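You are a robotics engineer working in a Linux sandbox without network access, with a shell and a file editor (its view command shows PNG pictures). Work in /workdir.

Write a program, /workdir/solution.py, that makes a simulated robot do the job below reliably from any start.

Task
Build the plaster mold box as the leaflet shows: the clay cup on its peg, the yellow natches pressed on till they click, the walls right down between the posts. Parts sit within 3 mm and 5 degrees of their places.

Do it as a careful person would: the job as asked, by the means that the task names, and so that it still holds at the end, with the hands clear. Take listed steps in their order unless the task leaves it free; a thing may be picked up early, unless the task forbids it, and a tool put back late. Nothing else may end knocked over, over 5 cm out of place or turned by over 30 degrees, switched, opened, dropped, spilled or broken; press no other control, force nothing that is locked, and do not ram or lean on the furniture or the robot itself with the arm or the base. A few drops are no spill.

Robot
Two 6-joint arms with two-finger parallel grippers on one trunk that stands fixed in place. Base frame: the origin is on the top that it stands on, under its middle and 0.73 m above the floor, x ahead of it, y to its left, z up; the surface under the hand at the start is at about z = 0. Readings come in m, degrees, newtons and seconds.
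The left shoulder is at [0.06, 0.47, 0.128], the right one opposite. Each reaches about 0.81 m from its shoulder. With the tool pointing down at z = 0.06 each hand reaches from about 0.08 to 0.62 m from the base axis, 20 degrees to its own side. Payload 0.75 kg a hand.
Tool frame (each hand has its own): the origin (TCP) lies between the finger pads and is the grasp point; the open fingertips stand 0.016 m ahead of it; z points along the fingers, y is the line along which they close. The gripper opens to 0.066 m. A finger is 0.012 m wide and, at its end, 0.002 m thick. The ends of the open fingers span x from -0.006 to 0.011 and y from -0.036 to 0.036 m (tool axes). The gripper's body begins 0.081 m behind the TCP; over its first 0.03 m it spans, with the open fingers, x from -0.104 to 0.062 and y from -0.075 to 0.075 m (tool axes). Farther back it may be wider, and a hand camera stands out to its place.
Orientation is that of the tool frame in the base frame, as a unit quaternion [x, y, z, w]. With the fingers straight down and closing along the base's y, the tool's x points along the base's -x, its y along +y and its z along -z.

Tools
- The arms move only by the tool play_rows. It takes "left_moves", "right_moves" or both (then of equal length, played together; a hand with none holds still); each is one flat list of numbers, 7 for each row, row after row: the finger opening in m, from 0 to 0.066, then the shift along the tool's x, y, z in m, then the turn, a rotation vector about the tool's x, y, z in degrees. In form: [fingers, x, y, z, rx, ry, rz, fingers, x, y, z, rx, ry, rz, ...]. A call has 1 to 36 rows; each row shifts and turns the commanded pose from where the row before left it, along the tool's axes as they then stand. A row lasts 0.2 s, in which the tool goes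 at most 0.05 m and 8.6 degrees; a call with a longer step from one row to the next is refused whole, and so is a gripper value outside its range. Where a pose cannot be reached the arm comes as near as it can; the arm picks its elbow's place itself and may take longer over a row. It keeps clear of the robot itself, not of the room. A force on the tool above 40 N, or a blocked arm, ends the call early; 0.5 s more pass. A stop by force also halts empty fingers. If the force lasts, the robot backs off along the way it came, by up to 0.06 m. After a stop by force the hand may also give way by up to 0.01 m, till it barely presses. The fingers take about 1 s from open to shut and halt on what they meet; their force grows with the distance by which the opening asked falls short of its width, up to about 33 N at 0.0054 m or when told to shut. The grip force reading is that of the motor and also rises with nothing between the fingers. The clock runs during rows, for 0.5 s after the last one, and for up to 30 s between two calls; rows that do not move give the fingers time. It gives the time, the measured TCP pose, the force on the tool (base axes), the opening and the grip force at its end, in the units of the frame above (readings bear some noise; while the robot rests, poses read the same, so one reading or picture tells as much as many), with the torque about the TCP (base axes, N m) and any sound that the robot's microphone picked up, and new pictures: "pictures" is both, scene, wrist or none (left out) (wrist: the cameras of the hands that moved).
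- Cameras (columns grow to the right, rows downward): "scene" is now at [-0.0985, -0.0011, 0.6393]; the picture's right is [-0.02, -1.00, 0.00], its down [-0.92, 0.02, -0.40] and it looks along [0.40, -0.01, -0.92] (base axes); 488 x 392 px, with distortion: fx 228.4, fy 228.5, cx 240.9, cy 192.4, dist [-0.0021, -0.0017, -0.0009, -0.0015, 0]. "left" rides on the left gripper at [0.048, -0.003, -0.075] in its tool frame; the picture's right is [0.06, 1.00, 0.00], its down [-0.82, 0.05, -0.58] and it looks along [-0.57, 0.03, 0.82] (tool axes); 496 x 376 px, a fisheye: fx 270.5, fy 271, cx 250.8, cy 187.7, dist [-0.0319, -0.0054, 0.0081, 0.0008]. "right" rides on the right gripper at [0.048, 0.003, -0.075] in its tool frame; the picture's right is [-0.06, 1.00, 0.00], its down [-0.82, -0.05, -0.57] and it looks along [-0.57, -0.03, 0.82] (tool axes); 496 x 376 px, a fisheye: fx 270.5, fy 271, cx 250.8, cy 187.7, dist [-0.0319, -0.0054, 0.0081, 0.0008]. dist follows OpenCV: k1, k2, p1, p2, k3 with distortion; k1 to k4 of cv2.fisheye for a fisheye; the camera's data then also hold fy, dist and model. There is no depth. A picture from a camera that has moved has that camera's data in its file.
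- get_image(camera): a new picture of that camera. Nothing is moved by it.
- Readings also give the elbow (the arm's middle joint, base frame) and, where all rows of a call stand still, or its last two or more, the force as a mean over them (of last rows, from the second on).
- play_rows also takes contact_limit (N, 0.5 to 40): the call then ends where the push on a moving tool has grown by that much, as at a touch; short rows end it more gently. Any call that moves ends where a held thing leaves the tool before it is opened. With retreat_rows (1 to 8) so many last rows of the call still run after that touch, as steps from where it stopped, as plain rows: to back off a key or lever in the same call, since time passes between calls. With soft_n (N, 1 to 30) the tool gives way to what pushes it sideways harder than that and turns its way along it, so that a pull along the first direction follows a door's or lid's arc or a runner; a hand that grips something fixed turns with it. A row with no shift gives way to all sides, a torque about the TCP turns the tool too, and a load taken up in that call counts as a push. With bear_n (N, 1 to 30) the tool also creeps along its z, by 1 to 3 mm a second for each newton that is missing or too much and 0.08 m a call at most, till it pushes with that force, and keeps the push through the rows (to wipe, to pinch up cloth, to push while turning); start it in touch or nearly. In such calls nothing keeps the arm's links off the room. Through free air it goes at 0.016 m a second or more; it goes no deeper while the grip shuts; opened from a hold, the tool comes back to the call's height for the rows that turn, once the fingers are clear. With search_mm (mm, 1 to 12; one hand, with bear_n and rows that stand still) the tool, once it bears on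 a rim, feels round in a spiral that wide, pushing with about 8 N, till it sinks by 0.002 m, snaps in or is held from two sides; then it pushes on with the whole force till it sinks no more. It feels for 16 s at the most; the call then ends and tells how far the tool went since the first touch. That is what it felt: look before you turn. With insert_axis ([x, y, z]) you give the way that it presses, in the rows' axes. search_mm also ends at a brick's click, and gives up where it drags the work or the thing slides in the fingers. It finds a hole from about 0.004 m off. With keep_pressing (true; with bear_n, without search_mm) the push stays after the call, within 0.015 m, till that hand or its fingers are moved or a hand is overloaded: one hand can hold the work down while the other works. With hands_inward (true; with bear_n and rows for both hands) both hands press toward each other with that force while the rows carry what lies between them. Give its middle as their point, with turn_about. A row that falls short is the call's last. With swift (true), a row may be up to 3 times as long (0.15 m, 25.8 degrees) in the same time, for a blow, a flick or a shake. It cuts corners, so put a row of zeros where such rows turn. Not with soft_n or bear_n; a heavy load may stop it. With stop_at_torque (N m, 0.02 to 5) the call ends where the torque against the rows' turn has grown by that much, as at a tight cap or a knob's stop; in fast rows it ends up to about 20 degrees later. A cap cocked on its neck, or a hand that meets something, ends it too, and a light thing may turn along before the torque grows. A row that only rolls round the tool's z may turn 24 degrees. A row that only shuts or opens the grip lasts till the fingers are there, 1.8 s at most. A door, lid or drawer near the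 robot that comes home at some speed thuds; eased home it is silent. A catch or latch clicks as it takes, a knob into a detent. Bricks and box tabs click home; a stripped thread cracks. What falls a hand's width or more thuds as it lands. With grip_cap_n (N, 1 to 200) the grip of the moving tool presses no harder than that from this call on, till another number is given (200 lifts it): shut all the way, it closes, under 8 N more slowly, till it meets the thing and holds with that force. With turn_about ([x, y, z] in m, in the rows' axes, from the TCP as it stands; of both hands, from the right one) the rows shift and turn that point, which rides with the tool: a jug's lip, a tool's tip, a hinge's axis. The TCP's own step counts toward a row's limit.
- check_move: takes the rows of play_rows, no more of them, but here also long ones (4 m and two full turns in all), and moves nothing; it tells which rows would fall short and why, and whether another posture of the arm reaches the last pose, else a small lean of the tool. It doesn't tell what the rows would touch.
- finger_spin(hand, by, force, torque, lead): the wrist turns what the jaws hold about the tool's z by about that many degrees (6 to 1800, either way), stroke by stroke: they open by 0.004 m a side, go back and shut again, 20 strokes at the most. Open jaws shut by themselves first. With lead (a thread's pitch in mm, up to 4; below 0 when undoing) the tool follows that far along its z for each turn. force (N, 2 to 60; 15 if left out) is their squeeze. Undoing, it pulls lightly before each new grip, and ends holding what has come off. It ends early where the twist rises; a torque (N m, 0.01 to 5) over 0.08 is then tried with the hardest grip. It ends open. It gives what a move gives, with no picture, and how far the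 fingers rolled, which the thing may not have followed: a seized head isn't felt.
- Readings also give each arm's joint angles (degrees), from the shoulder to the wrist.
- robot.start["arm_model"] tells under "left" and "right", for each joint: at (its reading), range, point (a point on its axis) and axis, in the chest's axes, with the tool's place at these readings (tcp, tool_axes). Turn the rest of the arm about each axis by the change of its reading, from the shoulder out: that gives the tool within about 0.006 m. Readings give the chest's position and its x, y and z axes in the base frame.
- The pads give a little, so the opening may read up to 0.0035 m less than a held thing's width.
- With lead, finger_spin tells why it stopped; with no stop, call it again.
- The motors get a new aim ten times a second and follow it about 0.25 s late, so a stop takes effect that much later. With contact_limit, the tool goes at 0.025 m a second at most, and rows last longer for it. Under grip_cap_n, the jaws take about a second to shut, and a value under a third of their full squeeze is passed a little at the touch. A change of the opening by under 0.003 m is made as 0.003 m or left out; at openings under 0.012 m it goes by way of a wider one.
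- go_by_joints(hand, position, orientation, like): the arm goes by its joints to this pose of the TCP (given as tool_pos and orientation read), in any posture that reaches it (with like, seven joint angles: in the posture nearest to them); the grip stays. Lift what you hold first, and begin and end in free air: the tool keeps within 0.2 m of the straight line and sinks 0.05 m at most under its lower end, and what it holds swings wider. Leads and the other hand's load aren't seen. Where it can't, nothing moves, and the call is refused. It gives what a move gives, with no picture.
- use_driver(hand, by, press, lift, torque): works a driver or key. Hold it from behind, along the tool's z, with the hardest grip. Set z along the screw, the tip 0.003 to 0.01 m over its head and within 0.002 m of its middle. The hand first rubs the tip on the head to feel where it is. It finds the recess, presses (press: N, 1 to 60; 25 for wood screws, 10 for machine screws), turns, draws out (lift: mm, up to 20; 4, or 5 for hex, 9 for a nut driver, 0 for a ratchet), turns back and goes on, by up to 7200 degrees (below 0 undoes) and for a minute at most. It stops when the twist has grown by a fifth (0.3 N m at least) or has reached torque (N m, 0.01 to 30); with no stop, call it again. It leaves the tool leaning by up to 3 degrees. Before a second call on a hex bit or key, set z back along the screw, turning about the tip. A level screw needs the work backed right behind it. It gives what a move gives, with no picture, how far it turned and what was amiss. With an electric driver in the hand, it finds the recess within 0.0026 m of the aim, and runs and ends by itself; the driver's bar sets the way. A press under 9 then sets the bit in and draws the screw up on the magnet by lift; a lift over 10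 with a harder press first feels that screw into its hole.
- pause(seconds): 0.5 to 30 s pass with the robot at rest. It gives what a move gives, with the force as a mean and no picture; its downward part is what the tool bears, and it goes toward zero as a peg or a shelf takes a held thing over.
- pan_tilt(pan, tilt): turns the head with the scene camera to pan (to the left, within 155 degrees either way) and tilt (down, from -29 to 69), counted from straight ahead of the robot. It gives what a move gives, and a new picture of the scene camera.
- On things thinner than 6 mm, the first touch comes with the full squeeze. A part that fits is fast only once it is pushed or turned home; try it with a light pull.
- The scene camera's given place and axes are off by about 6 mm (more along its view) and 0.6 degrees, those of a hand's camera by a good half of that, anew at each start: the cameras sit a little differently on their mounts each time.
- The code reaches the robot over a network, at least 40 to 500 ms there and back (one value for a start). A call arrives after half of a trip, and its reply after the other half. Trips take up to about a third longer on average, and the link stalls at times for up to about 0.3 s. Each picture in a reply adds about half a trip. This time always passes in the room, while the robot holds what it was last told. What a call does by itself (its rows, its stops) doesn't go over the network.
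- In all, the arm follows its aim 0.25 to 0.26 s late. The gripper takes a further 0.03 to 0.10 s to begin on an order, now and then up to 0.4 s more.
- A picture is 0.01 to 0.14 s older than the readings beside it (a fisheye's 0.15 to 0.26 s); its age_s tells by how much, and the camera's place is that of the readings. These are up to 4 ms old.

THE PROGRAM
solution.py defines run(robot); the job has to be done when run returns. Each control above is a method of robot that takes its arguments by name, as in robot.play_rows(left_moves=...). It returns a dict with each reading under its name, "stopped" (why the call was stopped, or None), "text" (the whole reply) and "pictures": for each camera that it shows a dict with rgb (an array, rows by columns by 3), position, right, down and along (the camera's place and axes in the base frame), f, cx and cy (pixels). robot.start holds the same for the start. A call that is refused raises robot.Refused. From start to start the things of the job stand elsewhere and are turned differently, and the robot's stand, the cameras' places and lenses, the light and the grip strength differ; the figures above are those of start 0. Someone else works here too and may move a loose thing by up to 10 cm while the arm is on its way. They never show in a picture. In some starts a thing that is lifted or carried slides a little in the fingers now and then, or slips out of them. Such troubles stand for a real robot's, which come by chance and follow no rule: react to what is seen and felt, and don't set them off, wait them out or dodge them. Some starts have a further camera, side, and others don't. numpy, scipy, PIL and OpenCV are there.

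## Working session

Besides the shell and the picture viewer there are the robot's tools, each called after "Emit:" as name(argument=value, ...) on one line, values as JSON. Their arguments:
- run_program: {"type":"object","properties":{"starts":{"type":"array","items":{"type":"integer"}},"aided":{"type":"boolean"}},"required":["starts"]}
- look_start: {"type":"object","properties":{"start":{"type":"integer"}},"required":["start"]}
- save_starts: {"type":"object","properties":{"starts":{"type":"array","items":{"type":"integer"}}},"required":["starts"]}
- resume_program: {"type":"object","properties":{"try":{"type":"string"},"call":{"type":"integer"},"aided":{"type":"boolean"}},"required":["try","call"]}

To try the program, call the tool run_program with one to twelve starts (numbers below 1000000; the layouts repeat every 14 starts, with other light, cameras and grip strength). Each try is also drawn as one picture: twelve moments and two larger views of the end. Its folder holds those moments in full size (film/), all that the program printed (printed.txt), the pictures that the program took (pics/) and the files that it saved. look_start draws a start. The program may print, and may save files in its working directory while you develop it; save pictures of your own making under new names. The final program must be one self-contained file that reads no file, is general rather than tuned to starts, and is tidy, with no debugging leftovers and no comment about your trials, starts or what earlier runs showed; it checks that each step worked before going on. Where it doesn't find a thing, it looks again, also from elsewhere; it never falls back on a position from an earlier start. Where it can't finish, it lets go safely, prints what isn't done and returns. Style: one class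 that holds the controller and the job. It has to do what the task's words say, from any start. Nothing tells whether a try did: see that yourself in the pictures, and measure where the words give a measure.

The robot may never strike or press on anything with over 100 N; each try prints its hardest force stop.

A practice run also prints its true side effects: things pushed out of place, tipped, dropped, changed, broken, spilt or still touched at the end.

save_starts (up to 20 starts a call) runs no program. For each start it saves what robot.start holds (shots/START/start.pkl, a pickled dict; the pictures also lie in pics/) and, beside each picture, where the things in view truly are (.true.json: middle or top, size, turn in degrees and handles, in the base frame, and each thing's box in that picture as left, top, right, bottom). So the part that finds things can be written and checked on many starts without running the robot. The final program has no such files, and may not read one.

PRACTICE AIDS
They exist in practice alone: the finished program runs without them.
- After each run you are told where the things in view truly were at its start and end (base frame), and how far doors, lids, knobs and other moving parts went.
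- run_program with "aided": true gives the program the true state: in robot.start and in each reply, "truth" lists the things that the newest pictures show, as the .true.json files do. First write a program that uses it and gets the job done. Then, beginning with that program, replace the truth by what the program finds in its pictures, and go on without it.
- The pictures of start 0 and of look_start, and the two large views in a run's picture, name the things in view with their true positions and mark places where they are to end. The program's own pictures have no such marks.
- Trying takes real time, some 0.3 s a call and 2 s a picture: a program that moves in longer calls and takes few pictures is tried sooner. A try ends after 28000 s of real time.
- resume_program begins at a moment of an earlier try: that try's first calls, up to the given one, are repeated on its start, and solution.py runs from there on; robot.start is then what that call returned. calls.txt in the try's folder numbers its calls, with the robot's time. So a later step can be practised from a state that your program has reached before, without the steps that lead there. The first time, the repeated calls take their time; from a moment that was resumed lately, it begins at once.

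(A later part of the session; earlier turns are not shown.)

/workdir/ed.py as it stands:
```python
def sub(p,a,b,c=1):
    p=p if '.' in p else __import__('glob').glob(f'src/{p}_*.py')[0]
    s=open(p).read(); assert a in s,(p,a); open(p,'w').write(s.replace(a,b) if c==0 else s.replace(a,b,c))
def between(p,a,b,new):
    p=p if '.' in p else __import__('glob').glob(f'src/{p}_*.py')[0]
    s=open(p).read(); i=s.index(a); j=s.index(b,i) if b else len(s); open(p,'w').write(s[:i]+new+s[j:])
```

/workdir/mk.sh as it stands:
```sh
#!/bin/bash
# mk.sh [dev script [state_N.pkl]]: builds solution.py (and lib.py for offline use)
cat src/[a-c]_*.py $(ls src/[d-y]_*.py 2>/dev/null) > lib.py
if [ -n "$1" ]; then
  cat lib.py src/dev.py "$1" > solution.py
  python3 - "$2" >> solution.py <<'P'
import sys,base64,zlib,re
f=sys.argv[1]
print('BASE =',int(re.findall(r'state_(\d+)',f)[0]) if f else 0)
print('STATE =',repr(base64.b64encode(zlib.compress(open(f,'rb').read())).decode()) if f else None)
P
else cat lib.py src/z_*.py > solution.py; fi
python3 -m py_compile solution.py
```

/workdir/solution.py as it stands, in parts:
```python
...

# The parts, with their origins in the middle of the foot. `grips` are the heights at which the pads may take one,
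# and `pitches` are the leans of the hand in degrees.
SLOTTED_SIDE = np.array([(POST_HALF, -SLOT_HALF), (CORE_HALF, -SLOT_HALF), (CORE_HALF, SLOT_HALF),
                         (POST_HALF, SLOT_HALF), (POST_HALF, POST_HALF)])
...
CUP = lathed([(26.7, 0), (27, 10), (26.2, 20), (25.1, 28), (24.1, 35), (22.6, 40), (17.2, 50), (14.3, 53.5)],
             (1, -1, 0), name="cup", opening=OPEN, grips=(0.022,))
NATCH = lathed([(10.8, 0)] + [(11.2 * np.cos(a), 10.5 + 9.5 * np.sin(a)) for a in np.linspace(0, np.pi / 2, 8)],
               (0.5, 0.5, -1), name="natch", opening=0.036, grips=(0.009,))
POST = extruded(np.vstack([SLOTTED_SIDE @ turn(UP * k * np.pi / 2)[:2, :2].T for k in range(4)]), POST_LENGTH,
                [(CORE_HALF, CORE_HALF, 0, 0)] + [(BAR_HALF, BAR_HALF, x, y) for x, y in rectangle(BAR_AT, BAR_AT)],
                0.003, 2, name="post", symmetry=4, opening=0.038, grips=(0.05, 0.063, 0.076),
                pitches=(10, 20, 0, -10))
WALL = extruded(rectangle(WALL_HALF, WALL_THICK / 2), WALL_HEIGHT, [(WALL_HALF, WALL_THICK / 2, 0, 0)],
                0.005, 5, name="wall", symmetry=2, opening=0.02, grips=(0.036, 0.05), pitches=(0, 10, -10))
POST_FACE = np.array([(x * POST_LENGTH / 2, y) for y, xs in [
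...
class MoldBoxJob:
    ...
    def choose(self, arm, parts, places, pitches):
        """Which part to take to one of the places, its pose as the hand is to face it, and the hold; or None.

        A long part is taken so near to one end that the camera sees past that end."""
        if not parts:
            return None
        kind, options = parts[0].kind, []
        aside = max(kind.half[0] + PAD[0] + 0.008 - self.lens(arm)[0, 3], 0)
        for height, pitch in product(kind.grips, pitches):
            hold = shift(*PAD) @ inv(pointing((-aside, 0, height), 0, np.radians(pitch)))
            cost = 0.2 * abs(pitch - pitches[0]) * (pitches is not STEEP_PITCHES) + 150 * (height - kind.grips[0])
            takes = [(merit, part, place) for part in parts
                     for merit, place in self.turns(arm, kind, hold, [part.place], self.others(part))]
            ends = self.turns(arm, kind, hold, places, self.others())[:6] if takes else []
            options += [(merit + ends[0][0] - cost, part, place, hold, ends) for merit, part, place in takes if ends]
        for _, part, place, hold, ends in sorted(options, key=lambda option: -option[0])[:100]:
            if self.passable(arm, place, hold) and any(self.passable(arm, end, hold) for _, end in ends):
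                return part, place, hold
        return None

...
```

```bash
cd /workdir && for s in 71 73 82 84; do echo == $s; grep -n -B12 -A6 "SITS.*wall False" runs/038_start$s/dev.txt | cut -c1-170 | head -48; done
```

```text
== 71
202-327    carried 2 [ 0.8 -0.1 -0.7 -0.1 -0.2  0.1]
203-328    hold [ 0.1 -0.1 -0.4 -0.3 -0.   0.2] q 0.91 w 0.005 at   [150, -331, 50, 2.0, 0]
204-329    hold [ 0.2 -0.  -0.1  0.1 -0.1 -0.1] q 0.81 w 0.005 at   [150, -332, 162, 2.0, 0]
205-332    hold [ 0.   0.2 -0.1  0.2  0.1 -0.1] q 1.00 w 0.005 at   [175, -87, 164, 180.0, 1]
206-332      board [ 0.  -0.5  0.1  0.  -0.1  0.2] q 0.98 s 0.55
207-334    carried 2 [ 0.2 -0.9 -0.2 -0.3  0.2 -0.2]
208-335    hold [-0.   0.1  0.1  0.1  0.  -0. ] q 1.00 w 0.005 at [ 0.2 -0.8 83.2 -0.2  0.3 -0.2]  [174, -88, 149, -180.0, 0]
209-335      board [-0.4 -0.1 -0.1 -0.  -0.  -0.1] q 0.79 s 0.52
210-341    hold [-0.   0.  -0.1  0.   0.   0. ] q 1.00 w 0.005 at [-0.7 -0.4 73.  -0.2  0.1  0. ]  [173, -87, 139, -180.0, 0]
211-342    hold [-0.1  0.   0.   0.   0.1 -0. ] q 1.00 w 0.005 at [-1.  -1.  63.3 -0.1  0.2 -0.1]  [173, -88, 129, -180.0, 0]
212-346      board [-0.2  0.6  0.1 -0.  -0.1 -0.2] q 0.83 s 0.48
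213-346      board [ 0.4 -0.  -0.1 -0.1 -0.1 -0.3] q 0.92 s 0.54
214:346 SITS right wall False [ 0.7  0.5  3.  -0.3  1.1 -0.2] q 0.96 s 1.70 [173, -86, 66, 180.0, 0]
215-346 TROUBLE Trouble('the right wall does not sit right') []
216-349      board [-0.7  0.1 -0.2 -0.   0.  -0.2] q 0.89 s 0.70
217-349      board [ 0.3  0.3  0.  -0.  -0.   0. ] q 0.96 s 0.64
218-349      board [-0.   0.  -0.2 -0.   0.  -0. ] q 0.89 s 0.70
219-349 SITS right wall True [-0.   0.5  0.8  0.1 -0.1 -0.2] q 0.99 s 1.53 [173, -86, 66, 180.0, 0]
220-353      board [ 0.8  0.4 -0.1  0.  -0.  -0. ] q 1.00 s 0.91
== 73
150-277    carried 3 [-0.8  0.1  0.6  0.   0.2  0.1]
151-278    hold SLID [ 0.3 -0.2  3.5  0.  -0.6  0.2] q 0.99 w 0.005 at   [244, -17, 66, 90.0, 0]
152-279    hold SLID [-1.5 -0.  -2.3 -0.   1.9 -0. ] q 1.00 w 0.005 at   [245, -17, 162, 90.0, 0]
153-281    hold [ 0.3  0.  -0.4 -0.  -0.2 -0. ] q 1.00 w 0.005 at   [175, 54, 161, 0.0, 1]
154-281      board [-1.   0.1 -0.1 -0.  -0.  -0.1] q 1.00 s 0.46
155-284    carried 3 [-0.5  0.1 -1.3 -0.   0.1 -0.3]
156-285    hold [ 0.4 -0.  -0.3 -0.  -0.3 -0. ] q 1.00 w 0.005 at [-0.2 -0.  81.4 -0.1 -0.3 -0.3]  [174, 53, 147, 0.0, 1]
157-285      board [-0.2 -0.2 -0.1  0.  -0.  -0. ] q 0.97 s 0.52
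158-286    hold [ 0.3 -0.  -0.2 -0.  -0.2 -0. ] q 1.00 w 0.005 at [ 0.7 -0.6 75.2  0.1 -0.4 -0.2]  [174, 52, 141, 0.0, 1]
159-287    hold [ 0.1 -0.  -0.2 -0.  -0.1  0. ] q 1.00 w 0.005 at [ 0.2 -0.6 62.9 -0.  -0.3 -0.1]  [173, 52, 129, 0.0, 0]
160-291      board [ 0.6  0.3  0.  -0.  -0.1  0.1] q 0.93 s 0.36
161-291      board [ 0.5 -0.2 -0.  -0.  -0.   0.1] q 0.97 s 0.75
162:291 SITS left wall False [-1.8 -0.6  6.2  0.3  1.9  0. ] q 0.81 s 2.00 [173, 53, 66, 0.0, 0]
163-291 TROUBLE Trouble('the left wall does not sit right') []
164-294      board [ 0.3  0.5  0.2 -0.1 -0.   0.1] q 1.00 s 0.77
165-294      board [-0.8 -0.2  0.  -0.  -0.  -0.1] q 0.98 s 0.67
166-294      board [-0.   0.   0.2 -0.1 -0.   0. ] q 0.99 s 0.77
167-294 SITS left wall True [ 0.  -0.4 -0.1 -0.  -0.3  0.2] q 1.00 s 1.53 [173, 53, 66, 0.0, 0]
168-298      board [-0.4  0.4  0.3 -0.   0.1 -0.1] q 0.94 s 0.91
169-298      board [ 0.1  0.   0.1 -0.1  0.   0. ] q 0.96 s 0.70
170-298      board [-0.   0.   0.3 -0.   0.1 -0. ] q 0.94 s 0.91
171:298 SITS far wall False [ 1.2 -0.9 74.9 -1.  -1.3  0.4] q 0.22 s 2.00 [173, 53, 66, 0.0, 0]
172-303 SURVEY right [('wall', 97, -234), ('wall', 88, -188), ('wall', 113, -324)]
173-305 PICK right wall [  97. -234.   12.   10.] pitch 10 h 50 t 820.0
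174-307    recheck [ 0.7 -0.6 -0.2] q 0.97 s 1.00
175-308    recheck [-0.4  0.1  0.3] q 0.92 s 1.00
176-311    carried 3 [ 0.2 -0.7 -0.1 -0.1  0.1 -0.1]
177-312    hold [ 0.7 -0.4 -0.2  0.   0.  -0.1] q 0.81 w 0.005 at   [97, -235, 50, 10.0, 0]
== 82
137-257    carried 3 [ 0.3 -0.6 -0.3  0.1  0.   0.1]
138-258    hold [-0.1 -0.2  0.1  0.5 -0.2  0.3] q 0.97 w 0.0049 at   [137, -287, 50, -37.0, 0]
139-259    hold [-0.1 -0.1  0.3 -0.   0.2 -0. ] q 0.91 w 0.0049 at   [138, -288, 163, -37.0, 0]
140-261    hold [ 0.4 -0.1 -1.2 -0.1 -0.3 -0.1] q 1.00 w 0.0049 at   [246, 31, 164, -90.0, 0]
141-261      board [-0.8 -1.1 -0.2  0.  -0.   0.2] q 0.98 s 0.47
142-264    carried 3 [-0.2  0.1 -1.   0.1  0.   0.1]
143-265    hold [-0.2 -0.1  0.2 -0.1  0.2 -0. ] q 1.00 w 0.0049 at [-0.4 -0.1 82.2 -0.   0.2  0. ]  [243, 33, 149, -90.0, 0]
144-265      board [-0.2 -0.  -0.1  0.   0.   0. ] q 0.97 s 0.51
145-266    hold [-0.3  0.   0.3 -0.   0.4 -0. ] q 1.00 w 0.0049 at [ 0.1  0.4 77.  -0.   0.2  0. ]  [243, 33, 143, -90.0, 0]
146-267    hold [ 0.4 -0.1 -0.4 -0.1 -0.5 -0. ] q 1.00 w 0.0049 at [ 0.9  0.3 64.4 -0.  -0.5 -0.1]  [243, 34, 131, -90.0, 0]
147-271      board [ 0.5  0.1  0.1  0.1 -0.  -0.4] q 0.95 s 0.43
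148-271      board [ 0.5  0.  -0.   0.1 -0.  -0.2] q 0.91 s 0.60
149:271 SITS far wall False [-0.7  0.1  3.7 -0.2  1.8 -0.1] q 0.88 s 1.70 [244, 33, 66, -90.0, 0]
150-271 TROUBLE Trouble('the far wall does not sit right') []
151-274      board [ 0.5  0.2 -0.   0.   0.  -0.2] q 0.91 s 0.90
152-274      board [-0.1 -0.1 -0.1  0.1 -0.  -0. ] q 0.99 s 0.70
153-274      board [ 0.  0. -0.  0.  0. -0.] q 0.91 s 0.90
154-274 SITS far wall True [ 0. -0.  1.  0.  0.  0.] q 0.98 s 1.53 [244, 33, 66, -90.0, 0]
155-277 PICK left wall [241.  34.  28. -90.] pitch -0 h 50 t 669.0
--
160-287    carried 7 [-0.6 -0.   0.4 -0.   0.1  0. ]
161-288    hold [ 1.3  0.3  0.6 -0.  -0.  -0. ] q 0.75 w 0.0049 at   [244, 33, 66, -90.0, 0]
162-289    hold [ 0.5 -0.  -0.6  0.  -0.3  0.1] q 0.88 w 0.0049 at   [244, 32, 161, -90.0, 0]
163-291    hold [-0.1 -0.1 -0.3 -0.   0.3  0. ] q 1.00 w 0.0049 at   [173, 103, 162, 0.0, 1]
164-291      board [ 0.  -0.2 -0.1 -0.   0.   0.2] q 0.95 s 0.59
165-294    carried 3 [ 0.3  0.6 -1.   0.   0.1 -0.1]
166-295    hold [ 0.1 -0.  -0.1 -0.  -0.  -0. ] q 1.00 w 0.0049 at [ 0.4  0.2 82.2 -0.1  0.  -0.1]  [173, 104, 149, 0.0, 0]
167-295      board [ 0.1 -0.1 -0.1 -0.   0.  -0.1] q 0.94 s 0.61
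168-296    hold [-0.1 -0.   0.1  0.   0.1  0. ] q 1.00 w 0.0049 at [ 0.7 -1.3 73.9 -0.1 -0.1  0. ]  [174, 102, 140, 0.0, 0]
169-297    hold [ 0.2  0.  -0.2  0.  -0.3  0. ] q 1.00 w 0.0049 at [ 0.9 -1.6 64.  -0.2 -0.4  0. ]  [174, 102, 131, 0.0, 0]
170-301      board [-0.1 -0.  -0.3 -0.  -0.  -0.1] q 0.92 s 0.44
171-301      board [-0.2 -0.3 -0.2 -0.  -0.  -0.1] q 0.93 s 0.70
172:301 SITS left wall False [-1.1 -0.5  4.3  0.4  1.3  0.1] q 0.93 s 1.77 [173, 103, 66, 0.0, 0]
173-301 TROUBLE Trouble('the left wall does not sit right') []
174-304      board [-0.2 -1.   0.1 -0.1  0.  -0.1] q 0.98 s 0.75
175-304      board [-0.1 -0.  -0.1 -0.1  0.  -0.1] q 0.99 s 0.76
176-304      board [-0.  -0.   0.1 -0.1  0.  -0. ] q 0.98 s 0.75
177-304 SITS left wall True [ 0.  -0.8 -0.7 -0.   0.   0.1] q 1.00 s 1.53 [173, 103, 66, 0.0, 0]
178-308      board [-0.5 -0.2 -0.1 -0.   0.  -0. ] q 0.95 s 0.85
179-308      board [ 0.4  0.8 -0.2  0.  -0.  -0. ] q 1.00 s 0.72
180-308      board [-0.  -0.  -0.1 -0.   0.   0. ] q 0.95 s 0.85
181:308 SITS far wall False [-0.9 -1.1 74.7 -0.3 -0.5  0.6] q 0.38 s 2.00 [173, 103, 66, 0.0, 0]
182-313 SURVEY right [('wall', 163, -251), ('wall', 191, -214), ('wall', 108, -324)]
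183-315 PICK right wall [ 163. -251.   12.  143.] pitch -0 h 50 t 840.1
184-317    recheck [ 0.1  0.3 -0.3] q 0.87 s 1.00
185-318    recheck [-0.4 -0.1  0.1] q 0.95 s 1.00
186-321    carried 3 [-0.4 -0.3  0.2  0.  -0.   0.2]
187-322    hold [-0.   0.1 -0.6  0.3 -0.1  0.2] q 0.97 w 0.0049 at   [165, -251, 50, -37.0, 0]
== 84
184-309    carried 3 [-0.3  0.8  0.2  0.   0.   0. ]
185-310    hold [-0.6  1.   0.2 -0.2  0.1  0.1] q 1.00 w 0.0052 at   [148, -192, 50, 0.0, 1]
186-311    hold [-0.4 -0.1  0.4  0.   0.4 -0.1] q 1.00 w 0.0052 at   [147, -193, 162, 0.0, 0]
187-313    hold [ 0.7 -0.   0.5  0.  -0.5 -0. ] q 1.00 w 0.0052 at   [103, -18, 161, 90.0, 0]
188-313      board [ 0.1  0.3  0.2 -0.  -0.   0. ] q 0.97 s 0.47
189-315    carried 2 [ 0.3 -0.2  0.1 -0.1 -0.2  0.1]
190-316    hold [-0.5 -0.  -0.7  0.   0.4 -0. ] q 1.00 w 0.0052 at [-0.1  0.  82.5  0.1  0.1  0. ]  [104, -17, 148, 90.0, 0]
191-316      board [-0.1 -0.   0.1 -0.  -0.  -0. ] q 0.92 s 0.49
192-317    hold [-0.  -0.   0.1  0.   0.  -0. ] q 1.00 w 0.0052 at [ 1.2 -0.1 76.4 -0.  -0.2  0.1]  [104, -16, 142, 90.0, 1]
193-318    hold [-0.2 -0.   0.1 -0.   0.1 -0. ] q 1.00 w 0.0052 at [ 0.8 -0.5 64.7 -0.1  0.   0.1]  [104, -16, 130, 90.0, 1]
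194-322      board [-0.2 -0.8  0.3  0.1  0.1 -0.1] q 0.97 s 0.38
195-322      board [-0.1 -0.2  0.2  0.  -0.  -0.1] q 0.97 s 0.75
196:322 SITS near wall False [ 0.2 -0.6  3.7 -0.3  0.8 -0.2] q 0.92 s 1.72 [104, -16, 66, 90.0, 0]
197-322 TROUBLE Trouble('the near wall does not sit right') []
198-325      board [ 0.1 -0.2  0.   0.  -0.  -0.1] q 0.97 s 0.75
199-325      board [-0.2  0.   0.2 -0.  -0.   0. ] q 0.96 s 0.82
200-325      board [ 0. -0.  0.  0. -0. -0.] q 0.97 s 0.75
201-325 SITS near wall True [ 0.  -0.7  0.4 -0.1  0.3 -0.2] q 0.98 s 1.53 [104, -16, 66, 90.0, 0]
202-330 SURVEY right [('wall', 147, -330)]
```

```bash
cd /workdir && grep -h "SITS.*wall\|PICK.*wall\|forced" runs/038_start*/dev.txt | cut -c1-120 | awk '/PICK/{p=$0; next} /forced/{print; next} {if(p!="")print p" || "$0; p=""}' | sed 's/  */ /g' | cut -c1-170
```

```text
222 PICK right wall [ 141. -288. 12. 2.] pitch 10 h 50 t 664.5 || 240 SITS far wall True [-0. 0.4 -0.9 0.1 -1.5 0.4] q 0.90 s 1.45 [243, -18, 66, 90.0, 0]
243 PICK left wall [237. -20. 28. 90.] pitch -10 h 50 t 645.3 || 268 SITS left wall True [-0. -0. 0.2 0. 0.4 0.2] q 1.00 s 1.53 [174, 53, 66, 0.0, 0]
271 PICK right wall [ 140. -242. 12. 2.] pitch -10 h 50 t 722.4 || 296 SITS far wall True [-0. 0.7 -0.9 0.2 0. 0.1] q 0.98 s 1.53 [243, -18, 66, 90.0, 0]
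298 PICK right wall [ 139. -196. 12. 2.] pitch -10 h 50 t 852.5 || 320 SITS near wall True [-0. 0.3 -0.3 0.2 -0.1 -0.1] q 0.80 s 1.53 [104, -18, 66, 90.0, 0]
322 PICK right wall [ 143. -334. 12. -178.] pitch 10 h 50 t 908.9 || 346 SITS right wall False [ 0.7 0.5 3. -0.3 1.1 -0.2] q 0.96 s 1.70 [173, -86, 66, 180.0, 0]
245 PICK right wall [ 105. -279. 12. 10.] pitch 10 h 50 t 656.5 || 267 SITS far wall True [-0. 0.6 2.4 -0.1 0.8 -0.1] q 0.93 s 1.53 [244, -17, 66, 90.0, 0]
270 PICK left wall [244. -17. 28. 90.] pitch -10 h 50 t 638.3 || 291 SITS left wall False [-1.8 -0.6 6.2 0.3 1.9 0. ] q 0.81 s 2.00 [173, 53, 66, 0.0, 0]
305 PICK right wall [ 97. -234. 12. 10.] pitch 10 h 50 t 820.0 || 325 SITS far wall True [-0. 0.1 -0.5 0.1 -1.1 0. ] q 0.85 s 1.47 [244, -18, 66, 90.0, 0]
327 PICK right wall [ 88. -188. 12. 10.] pitch 10 h 50 t 874.9 || 346 SITS near wall True [-0. -0. -0.7 0.2 0.8 -0. ] q 0.98 s 1.53 [104, -18, 66, 90.0, 0]
348 PICK right wall [ 113. -324. 12. -170.] pitch 10 h 50 t 925.7 || 374 SITS right wall True [-0. -0.1 -0. -0.1 -0.2 -0.5] q 0.98 s 1.50 [173, -87, 66, 179.0, 0]
218 PICK right wall [ 86. -186. 12. 166.] pitch 10 h 50 t 545.3 || 237 SITS far wall True [ 0. 0.5 1.2 -0.1 0.8 0. ] q 0.99 s 1.53 [243, -18, 66, -90.0, 0]
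240 PICK left wall [246. -16. 28. -89.] pitch 10 h 50 t 528.4 || 264 SITS left wall True [-0. 0. 0.6 -0.1 -0.5 0.1] q 1.00 s 1.47 [174, 54, 66, 0.0, 0]
267 PICK right wall [ 63. -275. 12. 165.] pitch -0 h 50 t 593.2 || 293 SITS far wall True [-0. 0.5 -0.1 -0.1 -1.3 0.2] q 0.80 s 1.47 [243, -18, 66, -90.0, 0]
295 PICK right wall [ 74. -231. 12. 165.] pitch 10 h 50 t 700.0 || 316 SITS near wall True [-0. -0. -0.2 0. -0.8 0.1] q 0.81 s 1.42 [104, -18, 66, -90.0, 0]
318 PICK right wall [ 51. -320. 12. -14.] pitch -10 h 50 t 744.6 || 337 SITS right wall True [-0. 0.2 -0.3 -0.1 -0.5 0.1] q 0.80 s 1.53 [173, -86, 66, 0.0, 0]
251 PICK right wall [ 135. -287. 12. 143.] pitch -0 h 50 t 686.2 || 271 SITS far wall False [-0.7 0.1 3.7 -0.2 1.8 -0.1] q 0.88 s 1.70 [244, 33, 66, -90.0, 0]
277 PICK left wall [241. 34. 28. -90.] pitch -0 h 50 t 669.0 || 301 SITS left wall False [-1.1 -0.5 4.3 0.4 1.3 0.1] q 0.93 s 1.77 [173, 103, 66, 0.0, 0]
315 PICK right wall [ 163. -251. 12. 143.] pitch -0 h 50 t 840.1 || 344 SITS far wall True [ 0. 0.2 1.3 0.1 1.2 -0.1] q 0.97 s 1.53 [244, 32, 66, -90.0, 0]
346 PICK right wall [ 191. -214. 12. -37.] pitch 10 h 50 t 898.4 || 367 SITS near wall True [-0. 0. 1. -0. -0.2 0.3] q 0.99 s 1.47 [104, 32, 66, 90.0, 0]
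369 PICK right wall [ 108. -324. 12. -37.] pitch -0 h 50 t 950.0 || 387 SITS right wall True [-0. -0.2 0.5 0.1 0.3 -0. ] q 0.92 s 1.53 [173, -37, 66, 0.0, 0]
233 PICK right wall [ 147. -284. 12. 0.] pitch 10 h 50 t 565.3 || 258 SITS far wall True [ 0. 0.3 -1.1 0. -0.6 0.2] q 0.92 s 1.45 [244, -18, 66, 90.0, 0]
261 PICK left wall [243. -17. 28. 90.] pitch -10 h 50 t 548.6 || 280 SITS left wall True [-0. -0.4 -0.9 -0.1 -0.1 -0.2] q 0.96 s 1.53 [174, 53, 66, 0.0, 0]
283 PICK right wall [ 147. -238. 12. 0.] pitch 10 h 50 t 625.8 || 301 SITS far wall True [-0. -0. -0.2 -0.1 -0.8 0.4] q 0.89 s 1.47 [244, -18, 66, 90.0, 0]
303 PICK right wall [ 147. -192. 12. 0.] pitch -10 h 50 t 719.9 || 322 SITS near wall False [ 0.2 -0.6 3.7 -0.3 0.8 -0.2] q 0.92 s 1.72 [104, -16, 66, 90.0, 0]
332 PICK right wall [ 147. -330. 12. -180.] pitch -0 h 50 t 789.5 || 351 SITS right wall True [ 0. 0.1 -0.9 -0. -0.5 -0. ] q 0.94 s 1.43 [174, -87, 66, 180.0, 0]
223 PICK right wall [ 201. -318. 12. 1.] pitch 10 h 50 t 577.5 || 243 SITS far wall True [-0. -0.1 -0.1 0.1 -0.3 0.3] q 1.00 s 1.50 [244, -17, 66, 90.0, 0]
246 PICK left wall [246. -17. 28. 91.] pitch -10 h 50 t 560.4 || 268 SITS left wall True [ 0. -1.1 0.9 -0.3 0.2 -0. ] q 0.99 s 1.53 [174, 52, 66, 0.0, 0]
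271 PICK right wall [ 200. -272. 12. 1.] pitch -0 h 50 t 630.4 || 296 SITS far wall True [-0. 0.2 0.4 -0.2 -0.2 0.3] q 1.00 s 1.53 [244, -18, 66, 90.0, 0]
298 PICK right wall [ 199. -226. 12. 1.] pitch 10 h 50 t 739.7 || 318 SITS near wall True [-0. 0.1 -0.1 -0. 0.1 0.4] q 1.00 s 1.50 [104, -18, 66, 90.0, 0]
320 PICK right wall [ 198. -180. 12. 1.] pitch -0 h 50 t 786.4 || 339 SITS right wall True [ 0. -0.2 0.8 0.2 0. 0.1] q 1.00 s 1.53 [173, -87, 66, 0.0, 0]
```

```bash
cd /workdir && cat > t60.py <<'EOF'
from ed import *
between('a','# The parts, with their origins','SLOTTED_SIDE =','''# The parts, with their origins in the middle of the foot. `grips` are the heights at which the pads may take one,
# each with its cost in merit, as a high grip leaves less room for a slide. `pitches` are the hand's leans in degrees.
''')
sub('a','grips=(0.022,)','grips={0.022: 0}')
sub('a','grips=(0.009,)','grips={0.009: 0}')
sub('a','grips=(0.05, 0.063, 0.076),','grips={0.05: 0, 0.063: 1.95, 0.076: 3.9},')
sub('a','1.95, 0.076: 3.9','2, 0.076: 4')
sub('a','grips=(0.036, 0.05), pitches=(0, 10, -10))','grips={0.036: 0, 0.05: 30}, pitches=(0, 10))')
sub('e',' + 150 * (height - kind.grips[0])',' + kind.grips[height]')
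EOF
PYTHONPATH=. python3 t60.py; grep -n "grips" src/*.py; ./mk.sh; wc solution.py; sed -n 185,235p solution.py
```

```text
src/a_head.py:199:# The parts, with their origins in the middle of the foot. `grips` are the heights at which the pads may take one,
src/a_head.py:205:             (1, -1, 0), name="cup", opening=OPEN, grips={0.022: 0})
src/a_head.py:207:               (0.5, 0.5, -1), name="natch", opening=0.036, grips={0.009: 0})
src/a_head.py:210:                0.003, 2, name="post", symmetry=4, opening=0.038, grips={0.05: 0, 0.063: 2, 0.076: 4},
src/a_head.py:213:                0.005, 5, name="wall", symmetry=2, opening=0.02, grips={0.036: 0, 0.05: 30}, pitches=(0, 10))
src/e_plan.py:179:        for height, pitch in product(kind.grips, pitches):
src/e_plan.py:181:            cost = 0.2 * abs(pitch - pitches[0]) * (pitches is not STEEP_PITCHES) + kind.grips[height]
 1525  9959 83700 solution.py
    return SimpleNamespace(points=points, tangents=tangents, facing=facing, beyond=beyond, signal="tan",
                           key=(tangents[:, 0] == 0), height=height)


# The hand in its tool frame: slide, camera, bracket and wrist; and one finger, counted outward from its pad.
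HAND = np.vstack([cloud((-18, -75, -92), (18, 75, -70), 12), cloud((20, -12, -88), (62, 12, -70), 12),
                  cloud((-110, -25, -132), (-36, 25, -90), 15), cloud((-35, -35, -215), (35, 35, -92), 24)])
FINGER = np.vstack([cloud((-2 - 23 * k, 0, z), (10 + 18 * k, 2 + 26 * k, z), 12)
                    for z in range(17, -70, -7) for k in [min((17 - z) / 56, 1)]])
KNUCKLE = cloud((-20, 12, -70), (22, 82, -38), 10)
# The robot's own mast and arm bases.
FIXTURES = [drum(0.047, 0, 0.05), drum(0.036, 0, 0.1), block(shift(-0.02, 0, 0.3), (0.034, 0.014, 0.3)),
            *[drum(radius, 0, top, 0.06, y) for y in (0.47, -0.47) for radius, top in ((0.105, 0.02), (0.07, 0.15))]]

# The parts, with their origins in the middle of the foot. `grips` are the heights at which the pads may take one,
# each with its cost in merit, as a high grip leaves less room for a slide. `pitches` are the hand's leans in degrees.
SLOTTED_SIDE = np.array([(POST_HALF, -SLOT_HALF), (CORE_HALF, -SLOT_HALF), (CORE_HALF, SLOT_HALF),
                         (POST_HALF, SLOT_HALF), (POST_HALF, POST_HALF)])
BAR_HALF, BAR_AT = (POST_HALF - SLOT_HALF) / 2, (POST_HALF + SLOT_HALF) / 2
CUP = lathed([(26.7, 0), (27, 10), (26.2, 20), (25.1, 28), (24.1, 35), (22.6, 40), (17.2, 50), (14.3, 53.5)],
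             (1, -1, 0), name="cup", opening=OPEN, grips={0.022: 0})
NATCH = lathed([(10.8, 0)] + [(11.2 * np.cos(a), 10.5 + 9.5 * np.sin(a)) for a in np.linspace(0, np.pi / 2, 8)],
               (0.5, 0.5, -1), name="natch", opening=0.036, grips={0.009: 0})
POST = extruded(np.vstack([SLOTTED_SIDE @ turn(UP * k * np.pi / 2)[:2, :2].T for k in range(4)]), POST_LENGTH,
                [(CORE_HALF, CORE_HALF, 0, 0)] + [(BAR_HALF, BAR_HALF, x, y) for x, y in rectangle(BAR_AT, BAR_AT)],
                0.003, 2, name="post", symmetry=4, opening=0.038, grips={0.05: 0, 0.063: 2, 0.076: 4},
                pitches=(10, 20, 0, -10))
WALL = extruded(rectangle(WALL_HALF, WALL_THICK / 2), WALL_HEIGHT, [(WALL_HALF, WALL_THICK / 2, 0, 0)],
                0.005, 5, name="wall", symmetry=2, opening=0.02, grips={0.036: 0, 0.05: 30}, pitches=(0, 10))
POST_FACE = np.array([(x * POST_LENGTH / 2, y) for y, xs in [
    (POST_HALF, (1, -1)), (SLOT_HALF, (-1, 1)), (-SLOT_HALF, (1, -1)), (-POST_HALF, (-1, 1))] for x in xs])
STEEP_PITCHES = (36, -32, 52, -38, -50, 62, -62, 75, -75, 90, -90, 110, -110, 128, -128, 150, -150)
WALL_EDGE = cut_edge(WALL_HALF, WALL_THICK / 2 - 0.00025, WALL_HEIGHT)
POST_TOPS = outlined(*strokes(np.vstack([ring(POST.outline + at, POST_LENGTH - SOCKET_DEPTH)
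                                         for at in rectangle(SOCKET_AT, SOCKET_AT)]), 0.003, 0.0015), [])


class MoldBoxJob:
    """Controller and job. All positions are in the base frame, as the hand cameras see them."""

    def __init__(self, robot):
        self.robot = robot
        self.left, self.right = self.make_arm("left", 1), self.make_arm("right", -1)
        self.board, self.leaflet = None, []
        self.loose, self.goals, self.retrying = [], [], False

    # ---------------------------------------------------------------- kinematics

    def make_arm(self, name, side):
        start = self.robot.start
        model, chest = start["arm_model"][name], np.array(start["chest position"])
```

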